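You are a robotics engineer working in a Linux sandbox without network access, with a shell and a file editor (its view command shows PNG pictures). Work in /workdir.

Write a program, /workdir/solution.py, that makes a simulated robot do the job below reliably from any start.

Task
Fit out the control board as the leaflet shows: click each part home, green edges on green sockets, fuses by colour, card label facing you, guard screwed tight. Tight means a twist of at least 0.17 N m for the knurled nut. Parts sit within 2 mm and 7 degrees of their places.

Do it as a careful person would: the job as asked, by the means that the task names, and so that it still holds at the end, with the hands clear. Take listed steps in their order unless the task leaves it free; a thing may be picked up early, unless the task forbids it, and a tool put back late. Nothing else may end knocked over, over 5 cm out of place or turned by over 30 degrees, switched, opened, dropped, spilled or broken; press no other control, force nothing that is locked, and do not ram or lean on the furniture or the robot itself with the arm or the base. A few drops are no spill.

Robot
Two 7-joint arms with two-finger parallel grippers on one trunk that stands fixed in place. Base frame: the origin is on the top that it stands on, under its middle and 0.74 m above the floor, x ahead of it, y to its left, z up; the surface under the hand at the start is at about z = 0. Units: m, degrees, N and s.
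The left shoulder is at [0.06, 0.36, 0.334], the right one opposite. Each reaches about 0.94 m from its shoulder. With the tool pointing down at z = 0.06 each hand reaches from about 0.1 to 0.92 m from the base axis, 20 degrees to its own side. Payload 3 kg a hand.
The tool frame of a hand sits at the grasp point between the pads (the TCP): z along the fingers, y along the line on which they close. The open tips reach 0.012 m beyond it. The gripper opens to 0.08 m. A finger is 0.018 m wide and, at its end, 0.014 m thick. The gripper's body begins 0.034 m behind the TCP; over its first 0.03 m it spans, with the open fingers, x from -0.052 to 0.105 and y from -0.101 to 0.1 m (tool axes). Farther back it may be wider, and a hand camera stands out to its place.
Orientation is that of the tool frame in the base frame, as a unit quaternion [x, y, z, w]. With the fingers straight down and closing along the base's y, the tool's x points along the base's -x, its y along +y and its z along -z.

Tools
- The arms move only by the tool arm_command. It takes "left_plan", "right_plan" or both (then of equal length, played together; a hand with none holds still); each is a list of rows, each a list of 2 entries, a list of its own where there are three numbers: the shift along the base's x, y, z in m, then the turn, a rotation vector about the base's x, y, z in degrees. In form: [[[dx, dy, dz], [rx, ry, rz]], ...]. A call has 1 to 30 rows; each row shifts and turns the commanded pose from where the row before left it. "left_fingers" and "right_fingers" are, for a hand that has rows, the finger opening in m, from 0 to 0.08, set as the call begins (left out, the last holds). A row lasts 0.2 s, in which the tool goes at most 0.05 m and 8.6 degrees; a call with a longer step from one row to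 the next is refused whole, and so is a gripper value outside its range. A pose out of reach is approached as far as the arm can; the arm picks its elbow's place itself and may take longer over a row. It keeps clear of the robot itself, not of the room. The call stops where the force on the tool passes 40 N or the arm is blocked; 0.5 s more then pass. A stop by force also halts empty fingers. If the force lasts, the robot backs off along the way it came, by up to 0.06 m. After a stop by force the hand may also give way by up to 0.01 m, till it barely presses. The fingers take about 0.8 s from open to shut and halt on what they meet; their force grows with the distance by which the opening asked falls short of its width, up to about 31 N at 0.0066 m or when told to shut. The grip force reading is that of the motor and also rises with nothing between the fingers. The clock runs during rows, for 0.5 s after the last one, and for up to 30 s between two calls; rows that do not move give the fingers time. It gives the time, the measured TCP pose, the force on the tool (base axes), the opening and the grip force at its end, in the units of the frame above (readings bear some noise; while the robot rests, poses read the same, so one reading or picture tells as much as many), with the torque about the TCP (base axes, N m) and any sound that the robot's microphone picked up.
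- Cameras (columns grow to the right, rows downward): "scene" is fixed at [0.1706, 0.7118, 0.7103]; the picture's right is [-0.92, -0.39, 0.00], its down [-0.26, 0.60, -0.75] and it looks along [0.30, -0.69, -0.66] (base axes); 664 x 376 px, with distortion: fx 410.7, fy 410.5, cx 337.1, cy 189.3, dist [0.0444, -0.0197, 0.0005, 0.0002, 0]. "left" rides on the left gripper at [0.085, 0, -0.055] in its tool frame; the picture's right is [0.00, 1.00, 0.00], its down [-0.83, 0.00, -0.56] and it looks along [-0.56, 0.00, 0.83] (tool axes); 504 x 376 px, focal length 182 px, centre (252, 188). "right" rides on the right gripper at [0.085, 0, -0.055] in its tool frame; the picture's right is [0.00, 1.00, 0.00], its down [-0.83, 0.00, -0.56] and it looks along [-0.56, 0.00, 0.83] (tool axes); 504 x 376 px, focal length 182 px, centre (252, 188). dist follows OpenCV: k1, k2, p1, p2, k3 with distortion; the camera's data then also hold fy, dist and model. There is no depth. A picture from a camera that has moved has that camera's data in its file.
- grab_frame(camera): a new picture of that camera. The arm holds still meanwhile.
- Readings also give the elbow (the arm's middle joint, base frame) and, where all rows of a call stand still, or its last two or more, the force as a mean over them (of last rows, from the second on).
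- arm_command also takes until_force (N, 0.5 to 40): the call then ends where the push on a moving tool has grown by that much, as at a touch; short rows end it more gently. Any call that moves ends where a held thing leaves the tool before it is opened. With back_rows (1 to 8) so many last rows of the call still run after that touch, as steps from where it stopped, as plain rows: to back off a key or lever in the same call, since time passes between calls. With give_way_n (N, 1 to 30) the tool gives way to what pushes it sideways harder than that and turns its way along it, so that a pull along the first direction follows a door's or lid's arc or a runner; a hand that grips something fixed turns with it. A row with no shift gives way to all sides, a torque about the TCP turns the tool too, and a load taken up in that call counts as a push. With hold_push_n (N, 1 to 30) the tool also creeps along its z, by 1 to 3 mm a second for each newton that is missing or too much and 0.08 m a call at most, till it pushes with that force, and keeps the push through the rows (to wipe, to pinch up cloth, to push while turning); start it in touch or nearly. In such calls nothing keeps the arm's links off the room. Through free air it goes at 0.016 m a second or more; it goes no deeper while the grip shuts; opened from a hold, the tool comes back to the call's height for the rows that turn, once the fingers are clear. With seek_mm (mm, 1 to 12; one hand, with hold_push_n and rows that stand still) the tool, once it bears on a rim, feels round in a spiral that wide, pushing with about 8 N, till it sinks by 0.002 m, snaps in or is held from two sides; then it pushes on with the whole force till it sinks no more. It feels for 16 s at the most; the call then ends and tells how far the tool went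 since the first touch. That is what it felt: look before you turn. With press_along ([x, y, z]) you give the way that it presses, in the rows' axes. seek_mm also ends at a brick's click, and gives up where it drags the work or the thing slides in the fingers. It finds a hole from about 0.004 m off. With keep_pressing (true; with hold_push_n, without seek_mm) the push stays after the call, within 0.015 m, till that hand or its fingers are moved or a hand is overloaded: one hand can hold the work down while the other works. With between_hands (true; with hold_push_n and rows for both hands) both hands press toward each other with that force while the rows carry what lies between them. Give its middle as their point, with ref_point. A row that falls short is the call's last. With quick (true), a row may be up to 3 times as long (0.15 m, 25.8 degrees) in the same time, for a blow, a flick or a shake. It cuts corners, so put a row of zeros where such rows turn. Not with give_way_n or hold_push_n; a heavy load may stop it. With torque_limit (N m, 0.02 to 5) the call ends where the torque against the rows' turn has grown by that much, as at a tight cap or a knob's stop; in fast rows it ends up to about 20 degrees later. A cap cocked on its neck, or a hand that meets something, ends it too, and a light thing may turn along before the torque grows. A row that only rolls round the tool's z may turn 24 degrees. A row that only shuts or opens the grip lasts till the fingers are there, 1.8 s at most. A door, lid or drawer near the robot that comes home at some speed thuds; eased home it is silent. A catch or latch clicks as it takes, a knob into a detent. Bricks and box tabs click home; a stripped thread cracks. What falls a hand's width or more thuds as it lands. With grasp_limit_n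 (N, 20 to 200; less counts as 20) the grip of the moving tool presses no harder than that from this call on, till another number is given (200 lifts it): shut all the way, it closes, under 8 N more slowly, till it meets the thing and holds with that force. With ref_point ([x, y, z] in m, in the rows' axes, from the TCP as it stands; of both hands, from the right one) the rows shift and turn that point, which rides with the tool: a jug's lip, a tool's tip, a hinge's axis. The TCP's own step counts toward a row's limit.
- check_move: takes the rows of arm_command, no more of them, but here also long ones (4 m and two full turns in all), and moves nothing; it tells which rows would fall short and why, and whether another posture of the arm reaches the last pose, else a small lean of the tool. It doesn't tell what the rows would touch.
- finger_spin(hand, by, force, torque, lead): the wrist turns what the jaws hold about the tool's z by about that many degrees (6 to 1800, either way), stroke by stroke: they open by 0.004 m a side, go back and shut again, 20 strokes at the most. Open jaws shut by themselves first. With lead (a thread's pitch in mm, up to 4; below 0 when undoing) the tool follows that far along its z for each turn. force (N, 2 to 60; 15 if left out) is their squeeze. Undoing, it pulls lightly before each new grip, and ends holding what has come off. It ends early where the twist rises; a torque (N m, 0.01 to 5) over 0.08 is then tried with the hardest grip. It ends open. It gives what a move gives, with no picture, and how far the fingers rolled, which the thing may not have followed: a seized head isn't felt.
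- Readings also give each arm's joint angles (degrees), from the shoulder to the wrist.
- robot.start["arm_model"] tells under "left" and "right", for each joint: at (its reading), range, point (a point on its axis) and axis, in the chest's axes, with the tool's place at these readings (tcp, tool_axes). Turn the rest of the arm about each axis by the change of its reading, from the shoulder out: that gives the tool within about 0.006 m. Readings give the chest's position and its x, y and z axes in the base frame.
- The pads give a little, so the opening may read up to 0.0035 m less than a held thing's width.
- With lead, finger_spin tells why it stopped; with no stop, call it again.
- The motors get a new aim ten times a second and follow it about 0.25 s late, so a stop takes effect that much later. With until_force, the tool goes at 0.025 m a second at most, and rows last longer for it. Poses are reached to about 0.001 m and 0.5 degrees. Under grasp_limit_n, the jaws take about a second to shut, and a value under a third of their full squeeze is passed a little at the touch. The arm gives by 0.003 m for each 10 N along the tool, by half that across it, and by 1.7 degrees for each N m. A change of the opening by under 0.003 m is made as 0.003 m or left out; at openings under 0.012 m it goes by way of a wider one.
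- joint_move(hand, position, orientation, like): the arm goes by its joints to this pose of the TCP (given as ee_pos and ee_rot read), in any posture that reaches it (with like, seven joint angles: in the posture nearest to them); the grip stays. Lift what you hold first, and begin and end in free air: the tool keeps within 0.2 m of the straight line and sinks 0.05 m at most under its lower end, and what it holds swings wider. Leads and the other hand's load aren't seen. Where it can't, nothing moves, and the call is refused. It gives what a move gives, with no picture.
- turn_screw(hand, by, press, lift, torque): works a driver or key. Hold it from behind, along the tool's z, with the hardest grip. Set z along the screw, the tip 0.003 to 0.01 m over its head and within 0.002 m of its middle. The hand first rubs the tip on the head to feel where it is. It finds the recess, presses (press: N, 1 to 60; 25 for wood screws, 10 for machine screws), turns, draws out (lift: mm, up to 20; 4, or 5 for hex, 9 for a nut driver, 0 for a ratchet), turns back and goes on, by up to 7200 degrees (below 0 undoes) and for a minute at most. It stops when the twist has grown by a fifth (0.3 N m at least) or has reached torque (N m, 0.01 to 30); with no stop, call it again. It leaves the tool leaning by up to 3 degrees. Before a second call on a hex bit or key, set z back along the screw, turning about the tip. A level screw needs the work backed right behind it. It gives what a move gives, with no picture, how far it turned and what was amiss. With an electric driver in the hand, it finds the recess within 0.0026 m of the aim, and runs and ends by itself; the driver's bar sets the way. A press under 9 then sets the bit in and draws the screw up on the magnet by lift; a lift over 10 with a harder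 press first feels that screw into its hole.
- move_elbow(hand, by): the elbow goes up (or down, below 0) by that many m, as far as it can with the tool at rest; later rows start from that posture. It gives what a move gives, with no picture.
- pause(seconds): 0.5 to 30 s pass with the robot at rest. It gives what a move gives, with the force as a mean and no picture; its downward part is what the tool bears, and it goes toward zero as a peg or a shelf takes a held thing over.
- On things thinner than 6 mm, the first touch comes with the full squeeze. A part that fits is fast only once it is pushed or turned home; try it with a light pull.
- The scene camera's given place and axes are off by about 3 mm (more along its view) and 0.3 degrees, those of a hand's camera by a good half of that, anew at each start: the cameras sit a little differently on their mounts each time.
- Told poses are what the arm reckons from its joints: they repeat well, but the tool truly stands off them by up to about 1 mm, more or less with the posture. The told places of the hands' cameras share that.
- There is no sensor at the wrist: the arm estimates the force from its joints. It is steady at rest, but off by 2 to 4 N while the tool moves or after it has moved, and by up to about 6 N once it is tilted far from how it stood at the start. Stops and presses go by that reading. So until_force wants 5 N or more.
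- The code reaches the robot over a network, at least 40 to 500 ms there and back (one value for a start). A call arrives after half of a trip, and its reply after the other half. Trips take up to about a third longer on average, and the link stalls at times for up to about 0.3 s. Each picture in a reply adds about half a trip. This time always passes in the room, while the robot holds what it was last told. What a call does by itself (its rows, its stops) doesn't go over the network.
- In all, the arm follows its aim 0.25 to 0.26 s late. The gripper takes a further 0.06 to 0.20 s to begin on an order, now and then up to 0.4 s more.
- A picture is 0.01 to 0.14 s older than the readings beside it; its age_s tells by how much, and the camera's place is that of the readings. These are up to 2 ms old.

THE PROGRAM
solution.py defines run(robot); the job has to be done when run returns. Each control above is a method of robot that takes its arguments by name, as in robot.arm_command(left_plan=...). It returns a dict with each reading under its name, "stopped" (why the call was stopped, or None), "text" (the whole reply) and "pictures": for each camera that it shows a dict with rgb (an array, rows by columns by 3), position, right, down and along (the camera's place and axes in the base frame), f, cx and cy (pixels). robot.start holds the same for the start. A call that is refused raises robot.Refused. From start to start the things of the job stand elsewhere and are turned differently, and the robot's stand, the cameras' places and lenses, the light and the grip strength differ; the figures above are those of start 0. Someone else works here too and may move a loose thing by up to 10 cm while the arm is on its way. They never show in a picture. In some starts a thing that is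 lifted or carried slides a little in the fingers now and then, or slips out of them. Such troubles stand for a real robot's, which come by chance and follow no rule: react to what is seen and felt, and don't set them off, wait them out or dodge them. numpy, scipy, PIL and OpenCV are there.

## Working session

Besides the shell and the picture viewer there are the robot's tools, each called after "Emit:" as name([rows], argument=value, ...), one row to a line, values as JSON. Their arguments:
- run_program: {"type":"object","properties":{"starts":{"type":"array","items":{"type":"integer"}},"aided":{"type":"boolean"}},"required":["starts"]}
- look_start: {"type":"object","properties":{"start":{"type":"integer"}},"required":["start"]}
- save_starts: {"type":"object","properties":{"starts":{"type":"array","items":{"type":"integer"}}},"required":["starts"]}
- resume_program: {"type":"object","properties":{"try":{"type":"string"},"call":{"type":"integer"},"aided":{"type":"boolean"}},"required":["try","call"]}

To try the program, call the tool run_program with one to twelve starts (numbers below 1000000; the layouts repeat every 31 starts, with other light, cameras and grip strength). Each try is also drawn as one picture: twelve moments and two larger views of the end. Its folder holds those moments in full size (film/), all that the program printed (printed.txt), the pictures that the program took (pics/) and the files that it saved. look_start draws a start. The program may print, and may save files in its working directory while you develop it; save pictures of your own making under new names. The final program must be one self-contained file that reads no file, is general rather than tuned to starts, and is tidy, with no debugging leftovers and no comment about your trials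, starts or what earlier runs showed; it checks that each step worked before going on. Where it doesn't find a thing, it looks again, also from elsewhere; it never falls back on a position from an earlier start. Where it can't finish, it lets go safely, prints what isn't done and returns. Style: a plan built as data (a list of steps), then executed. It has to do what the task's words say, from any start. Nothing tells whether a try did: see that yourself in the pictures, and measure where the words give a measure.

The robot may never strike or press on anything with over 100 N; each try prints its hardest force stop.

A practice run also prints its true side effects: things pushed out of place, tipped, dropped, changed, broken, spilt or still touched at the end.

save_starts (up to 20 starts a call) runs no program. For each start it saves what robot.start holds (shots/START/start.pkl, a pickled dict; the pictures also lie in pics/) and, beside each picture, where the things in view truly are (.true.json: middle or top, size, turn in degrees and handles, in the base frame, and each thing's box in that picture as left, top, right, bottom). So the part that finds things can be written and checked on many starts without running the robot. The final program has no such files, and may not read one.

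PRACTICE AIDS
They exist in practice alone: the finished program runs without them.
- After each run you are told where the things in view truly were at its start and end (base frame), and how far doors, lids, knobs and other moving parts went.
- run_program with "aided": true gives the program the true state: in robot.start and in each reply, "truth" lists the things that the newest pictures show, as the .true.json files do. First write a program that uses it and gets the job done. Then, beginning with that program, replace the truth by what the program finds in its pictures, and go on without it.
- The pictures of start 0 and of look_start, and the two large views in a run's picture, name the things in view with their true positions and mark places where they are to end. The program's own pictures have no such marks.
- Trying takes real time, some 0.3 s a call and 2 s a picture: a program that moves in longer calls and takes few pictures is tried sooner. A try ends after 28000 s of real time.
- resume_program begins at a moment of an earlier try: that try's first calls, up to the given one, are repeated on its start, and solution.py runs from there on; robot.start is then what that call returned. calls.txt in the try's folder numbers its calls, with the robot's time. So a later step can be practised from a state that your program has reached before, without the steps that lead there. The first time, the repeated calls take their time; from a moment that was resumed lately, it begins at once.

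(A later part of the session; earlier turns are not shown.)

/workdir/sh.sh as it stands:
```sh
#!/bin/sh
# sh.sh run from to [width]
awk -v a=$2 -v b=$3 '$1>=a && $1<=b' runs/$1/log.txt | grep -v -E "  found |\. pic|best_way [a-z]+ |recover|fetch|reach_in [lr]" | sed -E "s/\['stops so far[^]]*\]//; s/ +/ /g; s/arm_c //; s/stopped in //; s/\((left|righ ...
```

```bash
cd /workdir && ./sh.sh 027_start71 108 150 135 | grep -v "joint\|travel\|lower l"
```

```text
108 . l 3 -> [342.0 60.9 53.4]y90 l1,0 F [-1.1, -0.6, -1.1] op 0.0122 30.7 
109 . l 8 force=6 -> [343.1 61.0 44.5]y90 l1,0 F [1.2, -1.0, 2.3] op 0.0122 31.0 row 7 : TOUCH
110 . l 3 n=6 -> [342.8 61.0 43.3]y90 l1,0 F [-1.5, 1.0, 5.0] op 0.0122 31.9 
110 lower = 0.0011
110 press left [342.3 60.9 42.2]y90 l1,0
111 . l 2 -> [342.7 60.9 43.4]y90 l1,0 F [2.7, 1.9, -0.5] op 0.0122 30.7 
112 . l 2 -> [343.0 61.0 43.0]y90 l1,0 F [-2.8, 2.5, 22.7] op 0.0122 31.3 
113 . l 2 -> [343.1 61.0 42.9]y90 l1,-0 F [-0.8, -1.5, 22.0] op 0.0122 30.3 
114 . l 2 -> [343.1 61.5 40.7]y90 l1,-0 F [-1.9, 0.8, 21.8] op 0.0122 30.6 
115 . l 2 -> [343.1 61.4 40.7]y90 l1,-0 F [-3.7, 4.5, 29.0] op 0.0122 31.1 
116 . l 2 -> [343.1 61.4 40.6]y90 l1,-0 F [-4.6, 5.5, 35.8] op 0.0122 30.6 
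117 . l 2 -> [343.0 61.4 40.6]y90 l1,0 F [1.7, 0.5, 5.6] op 0.0122 31.5 
117 press = False
118 . l 5 -> [341.9 61.3 60.1]y90 l1,0 F [0.4, -0.7, -2.2] op 0.0122 30.7 
118 gauge left driver E0
118 aim left driver E0
121 inspect_load . .
121 load [-1.7 0.0 -0.9] sw1.4 s0.69
121 TRUTH driver [0.343, 0.063, 0.053] 90.0 0 err [0.2 1.3 -1.2]
121 aim = [342.1 59.0 42.8]y90 l1,0
122 . l 3 -> [342.6 59.1 54.1]y110 l1,0 F [0.4, -0.4, -0.3] op 0.0122 31.1 
123 . l 8 force=6 -> [342.2 59.2 47.2]y110 l1,0 F [0.9, 0.1, 1.3] op 0.0122 31.3 row 6 : TOUCH
124 . l 3 n=6 -> [342.9 59.2 47.3]y110 l1,0 F [-1.5, 1.7, 7.7] op 0.0122 30.9 
124 lower = 0.0045
124 gauge = [342.1 60.7 41.3]y90 l1,0
125 . l 1 -> [342.8 59.4 50.4]y110 l1,0 F [-2.0, -0.2, -1.2] op 0.0122 31.0 
126 . l 3 -> [342.0 60.3 52.3]y90 l1,-0 F [0.4, -1.1, -0.8] op 0.0122 31.2 
127 . l 8 force=6 -> [342.5 60.7 44.7]y90 l2,0 F [0.0, -0.1, 1.4] op 0.0122 30.8 row 6 : TOUCH
128 . l 3 n=6 -> [342.7 60.6 42.4]y90 l2,0 F [4.3, -0.3, 2.3] op 0.0122 30.9 
128 lower = 0.0011
128 press left [342.1 60.7 41.3]y90 l1,0
129 . l 2 -> [342.7 60.5 42.2]y90 l2,0 F [0.3, 5.0, 11.9] op 0.0122 31.5 
130 . l 2 -> [342.6 60.6 42.0]y90 l2,-0 F [3.7, 4.7, 20.3] op 0.0122 30.7 
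131 . l 2 -> [342.7 60.5 41.9]y90 l2,-0 F [1.9, 3.3, 20.0] op 0.0122 31.0 
132 . l 2 -> [342.7 60.9 42.2]y90 l2,-0 F [-0.4, 3.3, 11.3] op 0.0122 31.0 row 2 : the force on the tool passed its limit at 61 N (the 
132 press = False
133 . l 5 -> [342.8 61.2 60.9]y90 l1,0 F [1.1, 0.0, -4.6] op 0.0122 31.4 
133 gauge left driver E0
133 aim left driver E0
136 inspect_load . .
136 load [-0.1 0.0 -2.5] sw1.1 s0.65
136 TRUTH driver [0.343, 0.061, 0.054] 90.0 1 err [-0.6 -0.9 1.1]
136 aim = [342.1 61.1 41.3]y90 l1,0
137 . l 3 -> [342.3 60.7 52.0]y110 l1,0 F [-0.3, 1.0, 0.7] op 0.0122 30.9 
138 . l 7 force=6 -> [342.7 61.1 47.0]y110 l1,0 F [0.3, -2.0, 0.4] op 0.0122 31.2 row 4 : the force on the tool passed its limit at 40 
139 . l 3 n=6 -> [342.7 61.1 47.0]y110 l1,0 F [-1.0, -0.5, 7.5] op 0.0122 31.1 
139 lower = 0.0057
139 gauge = [342.1 61.4 41.0]y90 l1,0
140 . l 2 -> [342.8 61.0 50.0]y110 l1,0 F [0.3, -0.1, -1.3] op 0.0122 30.6 
141 . l 3 -> [342.1 62.0 52.0]y90 l1,-0 F [-0.8, -2.3, -1.7] op 0.0122 30.5 
142 . l 8 force=6 -> [342.1 60.8 46.0]y90 l1,0 F [0.8, 0.4, -1.3] op 0.0122 30.9 row 6 : TOUCH
143 . l 3 n=6 -> [342.4 61.1 42.4]y90 l1,-0 F [2.1, -1.2, 3.6] op 0.0122 30.7 
143 lower = 0.0014
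143 press left [342.1 61.4 41.0]y90 l1,0
144 . l 2 -> [342.5 60.7 42.1]y90 l1,0 F [0.0, 1.8, 17.2] op 0.0122 30.7 
145 . l 2 -> [342.6 60.7 41.7]y90 l1,-0 F [0.8, 4.9, 20.2] op 0.0122 30.7 
146 . l 2 -> [343.1 61.3 41.3]y90 l1,0 F [-0.7, -2.1, 2.4] op 0.0122 31.1 row 2 : the force on the tool passed its limit at 73 N (the r
146 press = False
147 . l 5 -> [342.7 61.0 60.4]y90 l1,0 F [0.0, 0.5, -2.2] op 0.0122 30.7 
147 PRINT driver E0: the driver does not click home
147 put_down left [420.0 -60.0 0.0]y-90 l0,0
```

```bash
cd /workdir && ./sh.sh 027_start78 688 707 170| grep -v "joint\|travel"; ./sh.sh 027_start78 745 759 170| grep -v "joint\|travel" | tail -9; ./sh.sh 027_start78 806 823 170| grep -v "joint\|travel" | tail -8;  grep -h REFUSED runs/027_*/log.txt | cut -c14-130 | sed 's/^ *//' | sort | uniq -c
```

```text
689 . r 12 -> [159.0 -106.6 114.4]y173 l17,3 F [1.7, 1.2, -2.4] op 0.0139 0.1 
691 . r 12 -> [142.8 -199.7 100.9]y-144 l7,3 F [-0.6, -1.7, 0.7] op 0.0139 0.0 row 9 : the arm was blocked (arm near the robot's body) 
693 . r 16 -> [202.5 -44.4 131.1]y133 l25,-1 F [-1.5, -1.1, -1.9] op 0.0139 0.0 
696 take = False
696 best_way = Way(536 right memory card[154.5 -265.6 21.0]h-117 up[0. 0. 1.] s0.74 w2.2 meet None aside [280.0 -220.0 0.0]y63 l0,0)
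696 take right memory card[154.5 -265.6 21.0]h-117 up[0. 0. 1.] s0.74 .
701 look_again right memory card[154.5 -265.6 21.0]h-117 up[0. 0. 1.] s0.74
702 look_again = memory card[154.2 -264.9 21.2]h-117 up[0. 0. 1.] s0.62
702 TRUTH memory card [0.155, -0.266, 0.021] -116.0 0 err [-0.8 1.1 0.2]
703 . r 3 -> [164.2 -243.8 43.2]y63 l-43,21 F [1.0, -2.4, 2.0] op 0.0139 0.0 
704 . r 13 force=6 -> [156.3 -260.1 26.5]y63 l-43,21 F [0.8, -0.7, 0.7] op 0.0139 0.0 
704 reach_in = True
705 . r 1 fingers=0.0 -> [156.5 -260.1 26.5]y63 l-43,22 F [2.5, 0.7, 1.2] op 0.0091 31.0 
706 . r 1 fingers=0.0142 -> [156.4 -260.1 26.5]y64 l-43,21 F [2.3, 0.8, 1.1] op 0.0141 0.0 
707 . r 3 -> [177.0 -221.0 66.2]y63 l-43,22 F [1.0, -0.3, 1.1] op 0.0141 0.0 
707 PRINT memory card: the right hand did not get hold of the memory card
754 look_again = memory card[154.8 -266.2 20.5]h-116 up[0. 0. 1.] s0.60
754 TRUTH memory card [0.155, -0.266, 0.021] -116.0 2 err [-0.2 -0.2 -0.5]
755 . l 3 -> [165.7 -244.7 41.4]y64 l-43,21 F [1.1, -1.0, 3.1] op 0.0139 0.0 
756 . l 13 force=6 -> [156.3 -261.5 26.5]y64 l-43,21 F [-0.1, -1.3, 1.4] op 0.0139 0.0 
756 reach_in = True
757 . l 1 fingers=0.0 -> [156.2 -262.0 26.4]y64 l-43,21 F [0.4, -0.6, 1.7] op 0.0091 30.9 
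758 . l 1 fingers=0.0142 -> [156.2 -262.0 26.3]y64 l-43,21 F [0.4, -0.4, 1.7] op 0.0141 0.1 
759 . l 3 -> [176.7 -220.7 64.9]y64 l-43,21 F [-1.4, -1.2, 0.9] op 0.0141 0.0 
759 PRINT memory card: the left hand did not get hold of the memory card
815 . l 8 force=6 -> [281.0 -145.8 25.0]y-72 l46,15 F [-3.9, -1.9, -0.6] op 0.0091 31.4 row 6 : TOUCH
816 . l 1 fingers=0.0202 -> [280.9 -145.8 24.9]y-72 l46,15 F [-3.9, -1.8, -0.4] op 0.0202 0.0 
817 . l 4 -> [294.9 -186.7 60.9]y-72 l46,15 F [-2.9, -0.3, -1.9] op 0.0202 0.1 
817 best_way = Way(67 left memory card[280.0 -140.0 16.0]h123 up[0. 0. 1.] s1.00 w2.1 meet None aside None)
817 take left memory card[280.0 -140.0 16.0]h123 up[0. 0. 1.] s1.00 .
818 . l 1 fingers=0.0141 -> [295.1 -186.7 61.1]y-72 l46,15 F [-2.9, -0.5, -1.7] op 0.0141 0.1 
822 look_again left memory card[280.0 -140.0 16.0]h123 up[0. 0. 1.] s1.00
823 PRINT memory card: the memory card is no longer where it was
     16 REFUSED joint_move it found no way there; nothing moved
```

```bash
cd /workdir && ls && wc -l src/*.py && cat build.sh && cat sh.sh && cat sub.py
```

```text
__pycache__
base.py
build.sh
cal.py
chaos.py
cond.py
dev.py
hook.py
lg.sh
meas.py
mont.py
pics
rb.py
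runs
sh.sh
shots
slips.py
solution.py
src
src_v1
start0
sub.py
sv
tmp
weird.py
   96 src/a_math.py
  253 src/b_render.py
   47 src/c_space.py
  219 src/d_models.py
  270 src/e_seeing.py
  134 src/f_table.py
  336 src/g_arms.py
  223 src/h_planning.py
  357 src/i_work.py
 1935 total
#!/bin/sh
# build.sh [extra files]: src + extras -> solution.py
cd /workdir; cat src/[a-z]_*.py "$@" > solution.py; python -m py_compile solution.py && wc -l solution.py
#!/bin/sh
# sh.sh run from to [width]
awk -v a=$2 -v b=$3 '$1>=a && $1<=b' runs/$1/log.txt | grep -v -E "  found |\. pic|best_way [a-z]+ |recover|fetch|reach_in [lr]" | sed -E "s/\['stops so far[^]]*\]//; s/ +/ /g; s/arm_c //; s/stopped in //; s/\((left|right) hand\)//; s/the force on the tool changed by as much.*/TOUCH/; s/ cpu [0-9.]+//; s/stepper //g; s/.head pan[^]]*\].,? ?//; s/ T [-0-9.]+//; s/ \[\]//; s/ along=\[0, 0, -1\]//; s/ q( -?[0-9]+){7}//" | cut -d' ' -f2,4- | cut -c1-${4:-150}
def sub(f,a,b,n=1):
    f='/workdir/src/'+f+'.py' if '.' not in f else f
    s=open(f).read(); assert s.count(a)>=1,(f,a); open(f,'w').write(s.replace(a,b) if n==0 else s.replace(a,b,n))
def between(f,a,b,new):
    f='/workdir/src/'+f+'.py' if '.' not in f else f
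    s=open(f).read(); i=s.index(a); j=s.index(b,i) if b else len(s); open(f,'w').write(s[:i]+new+s[j:])
```

```bash
cd /workdir && cat src/i_work.py
```

```text
# ---------------------------------------------------------------- the work

LOOKOUTS = [                    # camera places (x, y to the hand's own side, z), for a first and for a further look
    [(0.40, 0.42, 0.38), (0.40, 0.15, 0.38), (0.26, 0.15, 0.27), (0.27, 0.42, 0.27)],
    [(0.44, 0.28, 0.39), (0.33, 0.28, 0.25), (0.33, 0.06, 0.25), (0.22, 0.20, 0.23)]]
LOOKING_DOWN = Ry(34.2) @ DOWN
TRIES = 6
PITCH = 1 * MM                  # of the studs' thread


class Fitter:
    """Carries out the steps with both arms."""

    def __init__(self, robot):
        readings = dict(robot.start)
        self.arms = {hand: Arm(robot, readings, hand) for hand in SIDES}
        self.table = Table()
        self.planner = Planner(self.table)
        self.looks = 0          # how many sets of lookouts the present knowledge comes from

    # getting about

    def travel(self, arm, goal, fingers=None, then=()):
        """Takes the hand through free air to the goal, in a posture in which it can go on through the poses."""
        blocks = self.table.blocks() + TABLE_TOP + self.arms[OTHER[arm.hand]].blocks()
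        chain = easy_chain(arm.hand, [goal, *then])
        if fingers and abs(arm.opening - fingers) > 2 * MM:
            arm.set_fingers(fingers)
        for posture in [] if chain is None else route(arm.hand, arm.joints, chain[0], arm.balls(), blocks):
            before = arm.joints
            if arm.swing(posture):
                arm.swing(before)
                break
        if not arm.is_at(goal) or (then and not arm.can_follow(then)):
            self.planner.bar(arm.hand, goal)
            raise Unreachable(f'the {arm.hand} hand does not get to {np.round(goal.p, 2)}')

    def rest(self, arm):
        if not arm.is_at(rest_pose(arm.hand), 0.02):
            self.travel(arm, rest_pose(arm.hand))

    def clear_for(self, arm):
        self.rest(self.arms[OTHER[arm.hand]])

    # looking

    def survey(self, wanted):
        """Looks the table over from above; when called again at once, from further places too."""
        views = []
        self.looks = min(self.looks + 1, len(LOOKOUTS))
        for arm in sorted(self.arms.values(), key=lambda arm: arm.is_at(rest_pose(arm.hand), 0.02)):
            pictures = []
            for x, y, z in itertools.chain(*LOOKOUTS[:self.looks]):
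                with contextlib.suppress(Unreachable):
                    self.travel(arm, Pose((x, y * SIDES[arm.hand], z) - LOOKING_DOWN @ CAMERA.p, LOOKING_DOWN), 0.08)
                    pictures.append(arm.picture())
            if len(pictures) > 2:
                arm.mount, arm.white = mount_shift(pictures), table_colour(pictures)
            views += [hand_view(picture, arm.opening, arm.mount, arm.white) for picture in pictures]
            self.rest(arm)
        self.table.survey(views, wanted)
        self.planner.known.clear()

    def look_again(self, arm, thing):
        """The loose thing as the hand's camera now shows it, at or near the place where it was."""
        views, context = [self.table.prepare(arm.look(), thing)], self.table.context(thing)
        fits = [right_way_round(views, refined(views, thing, context=context))]
        if fits[0].share < 0.55 or thing.kind is NUT:
            fits.append(recognised(views, [thing.kind], thing.middle, [thing.level], context, 0.025))
        seen = max(filter(None, fits), key=lambda fit: fit.merit * (1.05 if fit is fits[0] else 1))
        if not believed(seen):
            raise Lost(f'the {thing.kind.name} is no longer where it was')
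        self.table.loose[self.table.loose.index(thing)] = seen
        return seen

    # taking, passing and putting down

    def fetch(self, step):
        """Gets a part of the step's kind into a hand that can seat it, and gives that arm."""
        for _ in range(10):
            way = self.planner.best_way(step)
            if not way:
                self.planner.barred.clear()
                raise Lost(f'no {step.kind.name} is found within reach')
            arm = self.arms[way.hand]
            if not self.take(arm, way.thing, way.grasp):
                continue
            if way.aside:
                self.put_down(arm, way.aside)
            else:
                return self.pass_on(arm, way) if way.meeting else arm
        raise Setback(f'the {step.kind.name} does not come to hand')

    def take(self, arm, thing, grasp):
        """Takes the thing up, unless the hand doesn't get there or a closer look shows it lying otherwise."""
        hover, *onward = approach(thing.pose @ grasp.pose)
        self.clear_for(arm)
        try:
            self.travel(arm, hover, grasp.width + SPARE, onward)
        except Unreachable:
            return False
        seen = self.look_again(arm, thing)
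        if norm(seen.middle - thing.middle) > 0.006 or norm(turn_between(seen.pose.R, thing.pose.R)) > 10:
            return False
        grasp = self.planner.eased(seen, grasp) or grasp
        tool = seen.pose @ grasp.pose
        arm.follow(line(arm.pose, tool.backed(0.04), 0.012) + line(tool.backed(0.04), tool.backed(0.025)))
        if not (self.reach_in(arm, tool, seen) and arm.pinch(grasp)):
            self.planner.bar(arm.hand, tool)
            arm.move_to(tool.backed(HOVER))
            raise Lost(f'the {arm.hand} hand did not get hold of the {thing.kind.name}')
        self.table.loose.remove(seen)
        arm.hold(seen.kind, grasp, seen.pose.R)
        lifted = arm.pose.raised(LIFT)
        arm.follow(line(arm.pose, lifted, 0.005) + line(lifted, lifted.backed(HOVER), 0.015))
        return True

    def reach_in(self, arm, tool, thing):
        """Lowers the open fingers round the thing, feeling for its support if that is close. Tells if they got there."""
        tips = carried(hand_balls(round(arm.opening / MM)), [tool])
        close = clearances(tips, self.table.blocks(thing) + TABLE_TOP)[0] < 1.2 * MM
        met = arm.feel_to(tool.raised(-0.003 * close))
        if close:
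            arm.shift(Z * (0.7 * MM if met else 0.003))
        return arm.is_at(tool)

    def put_down(self, arm, pose):
        """Sets the load down at the pose and draws the hand back."""
        tool = pose @ arm.load.pose.inverse()
        self.travel(arm, tool.backed(HOVER).raised(LIFT), then=[tool.raised(LIFT), tool])
        arm.move_to(tool.raised(0.010), 0.015)
        arm.feel_to(tool.raised(-0.004))
        self.table.loose.append(Thing(arm.load.kind, pose))
        arm.release(SPARE)
        arm.move_to(tool.backed(HOVER), 0.015)

    def pass_on(self, giver, way):
        """Holds the load out for the other hand to take, and gives that arm."""
        taker, second = self.arms[OTHER[giver.hand]], way.second
        offered = way.meeting @ way.grasp.pose
        self.travel(giver, offered, then=[offered.backed(HOVER)])
        giver.inspect_load(giver.look())
        tool = giver.held.pose @ second.pose
        self.travel(taker, tool.backed(0.045), second.width + SPARE, [tool])
        try:
            seen = self.look_at_offer(taker, giver)
            tool = Pose(seen.middle - giver.held.middle) @ tool
            taker.move_to(tool.backed(0.018), 0.012)
            taker.feel_to(tool)
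            if not (taker.is_at(tool, 0.0025) and taker.pinch(second)):
                self.planner.bar(taker.hand, tool)
                raise Setback(f'the {taker.hand} hand did not get hold of the {seen.kind.name}')
        except Setback:
            taker.move_to(tool.backed(HOVER), 0.015)
            raise
        taker.hold(seen.kind, second, UPRIGHT)
        giver.release(SPARE)
        giver.move_to(giver.pose.backed(HOVER), 0.015)
        self.rest(giver)
        taker.check_way_round(taker.look())
        return taker

    def look_at_offer(self, taker, giver):
        """The part that the giver holds out, as the taker's camera shows it."""
        pads = pads_mesh(giver.opening).placed(giver.pose)
        return refined([taker.look()], giver.held, (2, 2, 2, 0.5), (2.0, 1.2, 0.8, 0.6), context=pads)

    # seating

    def aim(self, arm, step):
        """Hovers over the step's place, looks at it and at the load, and gives the tool's pose with the part home."""
        effort, seat = self.planner.seating(arm.hand, arm.load.pose, arm.grasp.width, step)
        if effort == NEVER:
            raise Setback(f'the {arm.hand} hand does not reach the place')
        home = self.table.board.pose @ seat @ arm.load.pose.inverse()
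        self.travel(arm, home.raised(step.rim + 0.02), then=[home])
        view = arm.look()
        seated = joined(*[thing.mesh for thing in self.table.seated])
        hidden = View(view.image, view.p, view.R, view.f, view.centre, view.blocker + arm.held.mesh + seated)
        board = refined([hidden], self.table.board, (3, 3, 1.5, 1), (1.6, 1.0, 0.6, 0.6), 2)
        arm.inspect_load(view, board.mesh + seated)
        return board.pose @ seat @ arm.load.pose.inverse()

    def lower(self, arm, home, step):
        """Lowers the load until it bears on something, and tells how far it then is above home."""
        above = home.raised(step.rim + 0.005)
        if arm.pose.p[2] < above.p[2]:
            arm.shift(Z * (above.p[2] - arm.pose.p[2]), 0.005)
        arm.move_to(above, 0.008)
        if arm.feel_to(home.raised(-0.003)):
            arm.bear_down(6)
        return arm.pose.p[2] - home.p[2]

    def gauge(self, arm, step):
        """Like aim, whose picture leaves open how far off the load is along the line of sight: setting it on the rim tells."""
        home = self.aim(arm, step)
        self.lower(arm, (home @ arm.load.pose).turned(Rz(step.skew)) @ arm.load.pose.inverse(), step)
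        touched = arm.pose.p[2] - step.rim
        if abs(touched - home.p[2]) > 0.002:
            arm.shift(Z * 0.01, 0.005)
            home = self.aim(arm, step)
        sight = home.R @ (CAMERA.p - arm.load.pose.p)
        return home.shifted(sight * np.clip(touched - home.p[2], -0.004, 0.004) / sight[2])

    def leave(self, arm, step):
        """Lets go of the seated load and lifts the hand off."""
        self.table.seated.append(Thing(step.kind, self.table.board.pose @ step.seat))
        arm.release(0.008)
        arm.shift(Z * 0.05, 0.015)

    def click_home(self, arm, step):
        arm.clicked = False
        for radius in (1.2, 2.5, 3.5):
            home = self.gauge(arm, step)
            if self.lower(arm, home, step) > step.rim - MM:
                arm.bear_down(10, seek_mm=radius)
            if arm.pose.p[2] - home.p[2] < step.rim - MM and self.press(arm, home):
                return self.leave(arm, step)
            arm.shift(Z * 0.02, 0.005)
        raise Setback(f'the {step.kind.name} does not click home')

    def press(self, arm, home):
        """Presses straight down, harder and harder, until the load clicks home, and then eases off."""
        start, given = arm.force, np.zeros(3)
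        for _ in range(14):
            if arm.clicked or arm.force[2] > 32 or arm.pose.p[2] < home.p[2] - 0.007:
                break
            shift = np.r_[(arm.force - start)[:2] * 0.1, max((arm.force[2] - 35) * 0.3, -2)] * MM
            given += shift
            if arm.play([[shift.tolist(), STILL[1]], STILL]):
                return arm.clicked
        if arm.force[2] > 6:
            arm.shift(np.r_[-given[:2], (arm.force[2] - 3) * 0.3 * MM], 0.005)
        return arm.clicked

    def lay_on(self, arm, step):
        for _ in range(3):
            home = self.aim(arm, step)
            if self.lower(arm, home, step) > 0.004:
                arm.bear_down(8, seek_mm=3.5)
            if arm.pose.p[2] - home.p[2] < 0.003:
                return self.leave(arm, step)
            arm.shift(Z * 0.02, 0.005)
        raise Setback(f'the {step.kind.name} does not go down over the posts')

    def screw_on(self, arm, step):
        """Starts the nut on its stud and runs it down until it is tight."""
        _, _, sweep = self.planner.stroke(arm.hand, step)
        for _ in range(3):
            home = self.gauge(arm, step)
            self.lower(arm, home, step)
            if self.start_thread(arm, sweep):
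                break
            arm.shift(Z * 0.02, 0.005)
        else:
            raise Setback('the nut does not take on its stud')
        seat = home @ arm.load.pose
        self.table.seated.append(Thing(NUT, seat))
        arm.load = None
        try:
            self.run_down(arm, Pose(seat.p + Z * arm.grasp.pose.p[2], Rz(heading(-home.R)) @ DOWN), step.rim, sweep)
        finally:
            arm.release(SPARE)
            arm.shift(Z * 0.05, 0.015)

    def start_thread(self, arm, sweep):
        """Turns the held nut about its own axis, and tells whether it then withstands a light pull."""
        nut, grip = arm.held.pose, arm.load.pose.inverse()
        arm.follow([nut.turned(Rz(-turn)).raised(-PITCH * turn / 360) @ grip for turn in np.arange(7.5, sweep + 1, 7.5)])
        arm.shift(Z * 0.004, 0.002)
        holds = arm.force[2] < -4
        if holds:
            arm.shift(Z * -0.003)
        return holds

    def run_down(self, arm, low, height, sweep):
        """Makes strokes until the twist rises twice running, and then lets a deep grip slip on the tight nut."""
        turned, firm = sweep, 0
        while firm < 2:
            if turned > 12 * 360:
                raise Setback('the nut does not get tight')
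            above = max(height - PITCH * turned / 360, 0)
            self.grip_again(arm, low.raised(above))
            stopped = arm.roll(-sweep, min(PITCH * sweep / 360, above), torque_limit=0.27)
            turned, firm = turned + arm.rolled_from(low), firm + 1 if stopped else 0
        for _ in range(2):
            self.grip_again(arm, low.raised(-1.5 * MM))
            arm.roll(-min(sweep, 135))

    def grip_again(self, arm, tool):
        arm.release(SPARE)
        arm.roll(arm.rolled_from(tool))
        arm.move_to(tool)
        arm.set_fingers(0)

    # the whole job

    def recover(self):
        """Puts down whatever is held, and takes both hands out of the way."""
        for arm in sorted(self.arms.values(), key=lambda arm: bool(arm.load)):
            try:
                if arm.load:
                    self.put_down(arm, self.planner.spare_pose(arm))
                self.rest(arm)
            except Setback as setback:
                print(setback)
                self.looks = 0

    def carry_out(self, step, wanted):
        """Does one step, with fresh looks and further tries where it goes wrong, and tells whether it is done."""
        look = not self.looks
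        for _ in range(TRIES):
            try:
                if look:
                    self.survey(wanted)
                step.action(self, self.fetch(step), step)
                return True
            except Setback as setback:
                print(f'{step.name}: {setback}')
                self.recover()
                look = isinstance(setback, Lost) or not self.looks
        return False


@dataclass
class Step:
    name: str
    kind: Kind
    seat: Pose          # the part's place in the board's frame
    rim: float          # how far above that it first meets the board
    action: callable
    skew: float = 20    # the turn with which it can't go in


ACROSS = Rz(-90)        # green edges toward the green sockets, and the card's label toward the robot
PLAN = [
    *[Step(f'driver {name}', DRIVER, at(0, y, 17.1, ACROSS), 6 * MM, Fitter.click_home)
      for name, y in zip(('E1', 'E0', 'Z', 'Y', 'X'), DRIVER_YS)],
    Step('blue fuse', BLUE_FUSE, at(FRONT_X, BLUE_Y, 16.6, ACROSS), 6.4 * MM, Fitter.click_home),
    Step('yellow fuse', YELLOW_FUSE, at(FRONT_X, YELLOW_Y, 16.6, ACROSS), 6.4 * MM, Fitter.click_home),
    Step('wireless module', MODULE, at(FRONT_X, MODULE_Y, 17.1, ACROSS), 6 * MM, Fitter.click_home),
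    Step('memory card', CARD, at(FRONT_X, CARD_Y, 14.9, ACROSS), 13.7 * MM, Fitter.click_home),
    Step('guard', GUARD, at(0, 0, 46, ACROSS), 16 * MM, Fitter.lay_on),
    *[Step(f'{name} nut', NUT, at(0, y, 56), 6 * MM, Fitter.screw_on, 0) for name, y in (('right', -POST_Y), ('left', POST_Y))]]


def run(robot):
    fitter = Fitter(robot)
    for arm in fitter.arms.values():
        arm.shift((min(0.5 - arm.pose.p[0], 0), 0, max(0.36 - arm.pose.p[2], 0)), 0.03)
    for done, step in enumerate(PLAN):
        if not fitter.carry_out(step, [later.kind for later in PLAN[done:]]):
            print('Not done:', ', '.join(later.name for later in PLAN[done:]))
            break
    fitter.recover()
```

```bash
cd /workdir && cat src/g_arms.py
```

```text
# ---------------------------------------------------------------- the arms' reach

SIDES = {'left': 1, 'right': -1}
OTHER = {'left': 'right', 'right': 'left'}
SENSES = {'left': np.array([-1, 1, -1, 1, -1, 1, -1.0]), 'right': np.ones(7)}
LIMITS = np.array([[-164, 164], [-99, 99], [-164, 164], [6, 174], [-164, 164], [-33, 179], [-209, 119.0]])
UPPER_ARM, FOREARM, WRIST = np.array([[0.0825, 0, 0.316], [-0.0825, 0, 0.384], [-0.088, 0, 0.207]])


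def shoulder(hand):
    return np.array([0.06, 0.36 * SIDES[hand], 0.334])


def rest_pose(hand):
    return Pose((0.24, 0.71 * SIDES[hand], 0.33), Rz(60 * SIDES[hand]) @ DOWN)


def postures(hand, pose):
    """The joint angles with which the arm reaches the pose, for every degree of the last joint."""
    q7 = np.arange(*LIMITS[6]) * SENSES[hand][6]
    R6 = pose.R @ Rz(-q7)
    reach = pose.p - R6 @ WRIST - shoulder(hand)
    a, b = norm(UPPER_ARM), norm(FOREARM)
    bend = ((reach ** 2).sum(1) - a * a - b * b) / (2 * a * b)
    q4 = np.degrees(np.arccos(bend.clip(-1, 1)) + np.arcsin(UPPER_ARM[0] / a) - np.arcsin(FOREARM[0] / b))
    in4, in6 = FOREARM + Ry(-q4) @ UPPER_ARM, np.einsum('nji,nj->ni', R6, reach)
    sine = -in6[:, 1] / in4[:, 0]
    real = (abs(bend) < 1) & (abs(sine) < 1)
    q4, q7, R6, in4, in6, roll = q4[real], q7[real], R6[real], in4[real], in6[real], np.degrees(np.arcsin(sine[real]))
    found = []
    for q5 in (roll, np.copysign(180, roll) - roll):
        q6 = np.degrees(np.arctan2(in4[:, 0] * np.cos(np.radians(q5)), in4[:, 2]) - np.arctan2(in6[:, 0], in6[:, 2]))
        q6 = (q6 + 107) % 360 - 107
        R3 = R6 @ Ry(-q6) @ Rz(-q5) @ Ry(-q4)
        for s in (1, -1):
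            q1, q3 = np.degrees(np.arctan2(s * R3[:, [1, 2], [2, 1]], s * R3[:, [0, 2], [2, 0]] * [1, -1])).T
            found.append(np.stack([q1, s * np.degrees(np.arccos(R3[:, 2, 2].clip(-1, 1))), q3, q4, q5, q6, q7], 1))
    found = np.vstack(found) * SENSES[hand]
    return found[((found > LIMITS[:, 0]) & (found < LIMITS[:, 1])).all(1)]


def strain(q):
    """How far postures are from an easy one, with the elbow up and every joint well inside its range."""
    spare = np.minimum(q - LIMITS[:, 0], LIMITS[:, 1] - q)
    cramped = np.maximum([15, 15, 15, 12, 30, 55, 25] - spare, 0) ** 2 @ [1, 1, 1, 2, 0.3, 0.15, 0.4]
    return cramped + q ** 2 @ [0.002, 0.002, 0.01, 0, 0.006, 0, 0]


def easiest(found, near=None):
    """The easiest of the postures, or the one that the arm slips into from near."""
    return found[np.argmin(strain(found) + (0 if near is None else 0.3 * ((found - near) ** 2).sum(1)))]


def easy_chain(hand, poses):
    """The postures in which the arm goes through a few poses that lie close together; None if it can't."""
    options = []
    for pose in poses:
        options.append(postures(hand, pose))
        if not len(options[-1]):
            return None
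    hardest = max(map(easiest, options), key=strain)
    chain = np.array([easiest(found, hardest) for found in options])
    return chain if np.ptp(chain[:, 3:], axis=0).max() < 45 else None


def links(hand, q):
    """The elbow, the wrist, the flange and the tool's pose in a posture."""
    q = q * SENSES[hand]
    R3 = Rz(q[0]) @ Ry(q[1]) @ Rz(q[2])
    R6 = R3 @ Ry(q[3]) @ Rz(q[4]) @ Ry(q[5])
    elbow = shoulder(hand) + R3 @ UPPER_ARM
    wrist = elbow + R3 @ Ry(q[3]) @ FOREARM
    return elbow, wrist, wrist + R6[:, 0] * WRIST[0], Pose(wrist + R6 @ WRIST, R6 @ Rz(q[6]))


def tool_at(hand, q):
    return links(hand, q)[3]


def arm_balls(hand, q):
    """Balls round the wrist and the forearm."""
    elbow, wrist, flange, _ = links(hand, q)
    return np.c_[np.vstack([flange, np.linspace(wrist, elbow, 6)]), np.full(7, 0.068)]


def arm_gaps(hand, chain, blocks):
    """How far the wrist and the forearm stay from the blocks, and from the other arm's shoulder, in each posture."""
    other = block(*shoulder(OTHER[hand])[:2] / MM, 0, 0, 290, 660, 168)
    return clearances(np.array([arm_balls(hand, q) for q in chain]), blocks + [other])


@functools.lru_cache(maxsize=None)
def hand_balls(millimetres):
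    """The hand at that opening, with a margin that is slight round the fingers."""
    return balls_in(hand_blocks(millimetres * MM)) * [1, 1, 1, 1.2]


def line(start, goal, step=0.04, turn_step=8.0):
    """The poses after start on the straight way to goal, no more than a row apart."""
    shift, turn = goal.p - start.p, turn_between(start.R, goal.R)
    count = int(np.ceil(max(norm(shift) / step, norm(turn) / turn_step, 1e-6)))
    return [Pose(start.p + s * shift, turn_by(s * turn) @ start.R) for s in np.arange(1, count + 1) / count]


def joint_line(first, last, step):
    """The postures after first on the joints' straight way to last, no more than a step apart."""
    count = int(abs(last - first).max() // step) + 1
    return first + np.arange(1, count + 1)[:, None] / count * (last - first)


def stations(hand, first, last, count=80):
    """Postures to go by: both ends lifted and drawn clear in several ways, and others scattered between those."""
    lifted = []
    for q in (first, last):
        tool = tool_at(hand, q)
        x, y, _ = tool.p - shoulder(hand)
        lifted.append([np.degrees(np.arctan2(y, x)) * SENSES[hand][0], -20, 0, 140, 0, 60, q[6]])
        shifts = [Z * rise for rise in (0.04, 0.09, 0.16, 0.26)] + [(X + Z / 2) * ahead for ahead in (0.05, 0.12, 0.2)]
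        for pose in [tool.backed(0.07), *map(tool.shifted, shifts)]:
            if len(found := postures(hand, pose)):
                lifted.append(easiest(found, q))
    chance = np.random.default_rng(0)
    a, b = chance.choice(lifted, (2, count))
    scattered = a + chance.random(a.shape) * (b - a) + chance.normal(0, 10, a.shape)
    return np.vstack([lifted, scattered.clip(LIMITS[:, 0] + 8, LIMITS[:, 1] - 8)])


def shortest(hand, nodes, clear):
    """The postures on the shortest clear way from the first node to the second; none if there is no way."""
    points = np.array([tool_at(hand, q).p for q in nodes])
    lengths = abs(nodes[:, None] - nodes).max(2) + 300 * np.linalg.norm(points[:, None] - points, axis=2) + 30
    lengths[:, 2:] += 0.1 * strain(nodes[2:])
    queue, reached = [(0, 0, [0])], set()
    while queue:
        _, cost, way = heapq.heappop(queue)
        here = way[-1]
        if here in reached or (here and not all(clear(joint_line(*nodes[way[-2:]], step)).all() for step in (15, 2.5))):
            continue
        if here == 1:
            return list(nodes[way[1:]])
        reached.add(here)
        for node, length in enumerate(lengths[here]):
            heapq.heappush(queue, (cost + length + lengths[node, 1] * (node != 1), cost + length, way + [node]))
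    return []


def route(hand, first, last, balls, blocks):
    """The postures by which the hand, its load and the forearm get clear from first to last."""
    ends = [tool_at(hand, q) for q in (first, last)]
    room, arm_room = clearances(carried(balls, ends), blocks), arm_gaps(hand, [first, last], blocks).min()

    def clear(chain):
        poses = [tool_at(hand, q) for q in chain]
        off = np.array([[norm(pose.p - end.p) + 0.04 * norm(pose.R - end.R) for end in ends] for pose in poses])
        needed = np.minimum((room + 0.15 * off).min(1) - 0.003, margin)
        return (clearances(carried(balls, poses), blocks) > needed) & (
            arm_gaps(hand, chain, blocks) > min(arm_room, margin / 2) - 0.005)

    between = stations(hand, first, last)
    for margin in (0.022, 0.011, 0.006):
        if way := shortest(hand, np.vstack([first, last, between[clear(between)]]), clear):
            return way
    return []


# ---------------------------------------------------------------- driving the arms

class Setback(Exception):
    """A step did not go as planned."""


class Lost(Setback):
    """A part is not where it was taken to be."""


class Unreachable(Setback):
    """An arm finds no way to a pose."""


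def rows_through(start, poses):
    return [[(b.p - a.p).tolist(), turn_between(a.R, b.R).tolist()] for a, b in zip([start] + poses, poses)]


STILL = [[0.0, 0.0, 0.0], [0.0, 0.0, 0.0]]
SPARE = 0.012           # how much wider than a part the jaws open


class Arm:
    """One arm with its hand camera. load is what it holds, with its pose in the tool frame."""

    def __init__(self, robot, readings, hand):
        self.robot, self.readings, self.hand = robot, readings, hand
        self.load = self.grasp = self.restful = None
        self.clicked = False
        self.mount, self.white = np.zeros(3), np.full(3, 128.0)

    def read(self, name):
        return np.array(self.readings[f'{self.hand}_{name}'], float)

    @property
    def pose(self):
        return Pose(self.read('ee_pos'), Rotation.from_quat(self.read('ee_rot')).as_matrix())

    @property
    def opening(self):
        return float(self.read('opening'))

    @property
    def joints(self):
        return self.read('joint angles')

    @property
    def held(self):
        """The load as it now stands in the base frame."""
        return Thing(self.load.kind, self.pose @ self.load.pose)

    @property
    def force(self):
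        return self.read('contact_force')

    def is_at(self, pose, within=0.004):
        return norm(self.pose.p - pose.p) < within and norm(turn_between(self.pose.R, pose.R)) < 2.5

    def balls(self):
        balls = hand_balls(round(self.opening / MM))
        return np.vstack([balls, balls_in(self.load.blocks)]) if self.load else balls

    def blocks(self):
        """The hand, its load and the forearm as an obstacle."""
        hand = hand_blocks(self.opening) + (self.load.blocks if self.load else [])
        return placed(hand, self.pose) + [Block(Pose(ball[:3]), np.array([0, 0, 0.05]), 0.055)
                                          for ball in arm_balls(self.hand, self.joints)]

    def note(self, reply):
        """Takes in a move's reply and tells why it was stopped, if it was. Raises Lost if the load is gone."""
        self.readings.update(reply)
        self.clicked |= bool(re.search(r'^heard.*(snap|click)', reply['text'], re.MULTILINE))
        if self.load and ('left the tool' in (reply['stopped'] or '') or self.opening < 0.5 * MM):
            name, self.load = self.load.kind.name, None
            raise Lost(f'the {name} slipped out of the {self.hand} hand')
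        return reply['stopped']

    def play(self, rows, fingers=None, **options):
        if fingers is not None:
            options[self.hand + '_fingers'] = float(np.clip(fingers, 0, 0.08))
        for first in range(0, len(rows), 30):
            if stopped := self.note(self.robot.arm_command(**{self.hand + '_plan': rows[first:first + 30]}, **options)):
                return stopped
        return None

    def swing(self, posture):
        """Goes to the posture in stretches short enough to keep to the joints' straight way."""
        for q in joint_line(self.joints, posture, 75):
            tool = tool_at(self.hand, q)
            try:
                stopped = self.note(self.robot.joint_move(
                    hand=self.hand, position=tool.p.tolist(), like=q.tolist(),
                    orientation=Rotation.from_matrix(tool.R).as_quat().tolist()))
            except self.robot.Refused:
                poses = [self.pose] + [tool_at(self.hand, step) for step in joint_line(self.joints, q, 10)]
                stopped = self.follow([pose for a, b in zip(poses, poses[1:]) for pose in line(a, b)])
            if stopped or not self.is_at(tool, 0.01):
                return stopped or 'it fell short'
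        return None

    def can_follow(self, poses):
        try:
            reply = self.robot.check_move(**{self.hand + '_plan': rows_through(self.pose, list(poses))})
        except self.robot.Refused:
            return False
        return not reply.get(f'{self.hand} hand would fall short')

    def follow(self, path, fingers=None, **options):
        return self.play(rows_through(self.pose, path), fingers, **options)

    def move_to(self, goal, step=0.02, **options):
        return self.follow(line(self.pose, goal, step), **options)

    def shift(self, vector, step=0.01, **options):
        """Shifts the commanded pose, which under load lies beyond the measured one."""
        return self.move_to(self.pose.shifted(vector), step, **options)

    def feel_to(self, goal):
        """Moves slowly toward the goal and tells whether it met something."""
        return bool(self.move_to(goal, 0.002, until_force=6))

    def bear_down(self, force, **options):
        self.play([STILL] * 3, hold_push_n=force, press_along=[0, 0, -1], **options)

    def roll(self, degrees, sink=0.0, **options):
        """Turns the hand counterclockwise about the vertical through its TCP."""
        count = int(abs(degrees) // 23) + 1
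        return self.play([[[0, 0, -sink / count], [0, 0, degrees / count]]] * count, **options)

    def rolled_from(self, tool):
        """How far the hand has turned clockwise from that pose."""
        return (heading(tool.R) - heading(self.pose.R) + 30) % 360 - 30

    def set_fingers(self, opening):
        self.play([STILL], opening)

    def pinch(self, grasp):
        """Shuts the jaws and tells whether they hold something as wide as the grasp has it; if not, they open again."""
        self.set_fingers(0)
        if max(grasp.width - grasp.slack - 3.5 * MM, 0.5 * MM) < self.opening < grasp.width + 3 * MM:
            return True
        self.set_fingers(grasp.width + SPARE)
        return False

    def hold(self, kind, grasp, restful):
        """Notes what the hand now holds and how, and an attitude in which that can be put down."""
        self.load, self.grasp, self.restful = Thing(kind, grasp.pose.inverse()), grasp, restful

    def inspect_load(self, view, context=NOTHING):
        """Finds out from the hand's own picture how the load now sits between the pads."""
        seen = refined_in_hand(view, Thing(self.load.kind, self.grasp.pose.inverse()), context)
        if seen.share > 0.1:
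            self.load = seen

    def check_way_round(self, view):
        """Notes it if the picture shows the load's green edge on the other side than was thought."""
        about = Pose(R=np.round(right_way_round([view], self.held).pose.R.T @ self.held.pose.R))
        self.grasp = replace(self.grasp, pose=about @ self.grasp.pose)
        self.load.pose = self.load.pose @ about

    def release(self, by):
        self.load = None
        self.set_fingers(max(self.grasp.width + by, 0.014))

    def picture(self):
        return self.robot.grab_frame(camera=self.hand)['pictures'][self.hand]

    def look(self):
        return hand_view(self.picture(), self.opening, self.mount, self.white)
```

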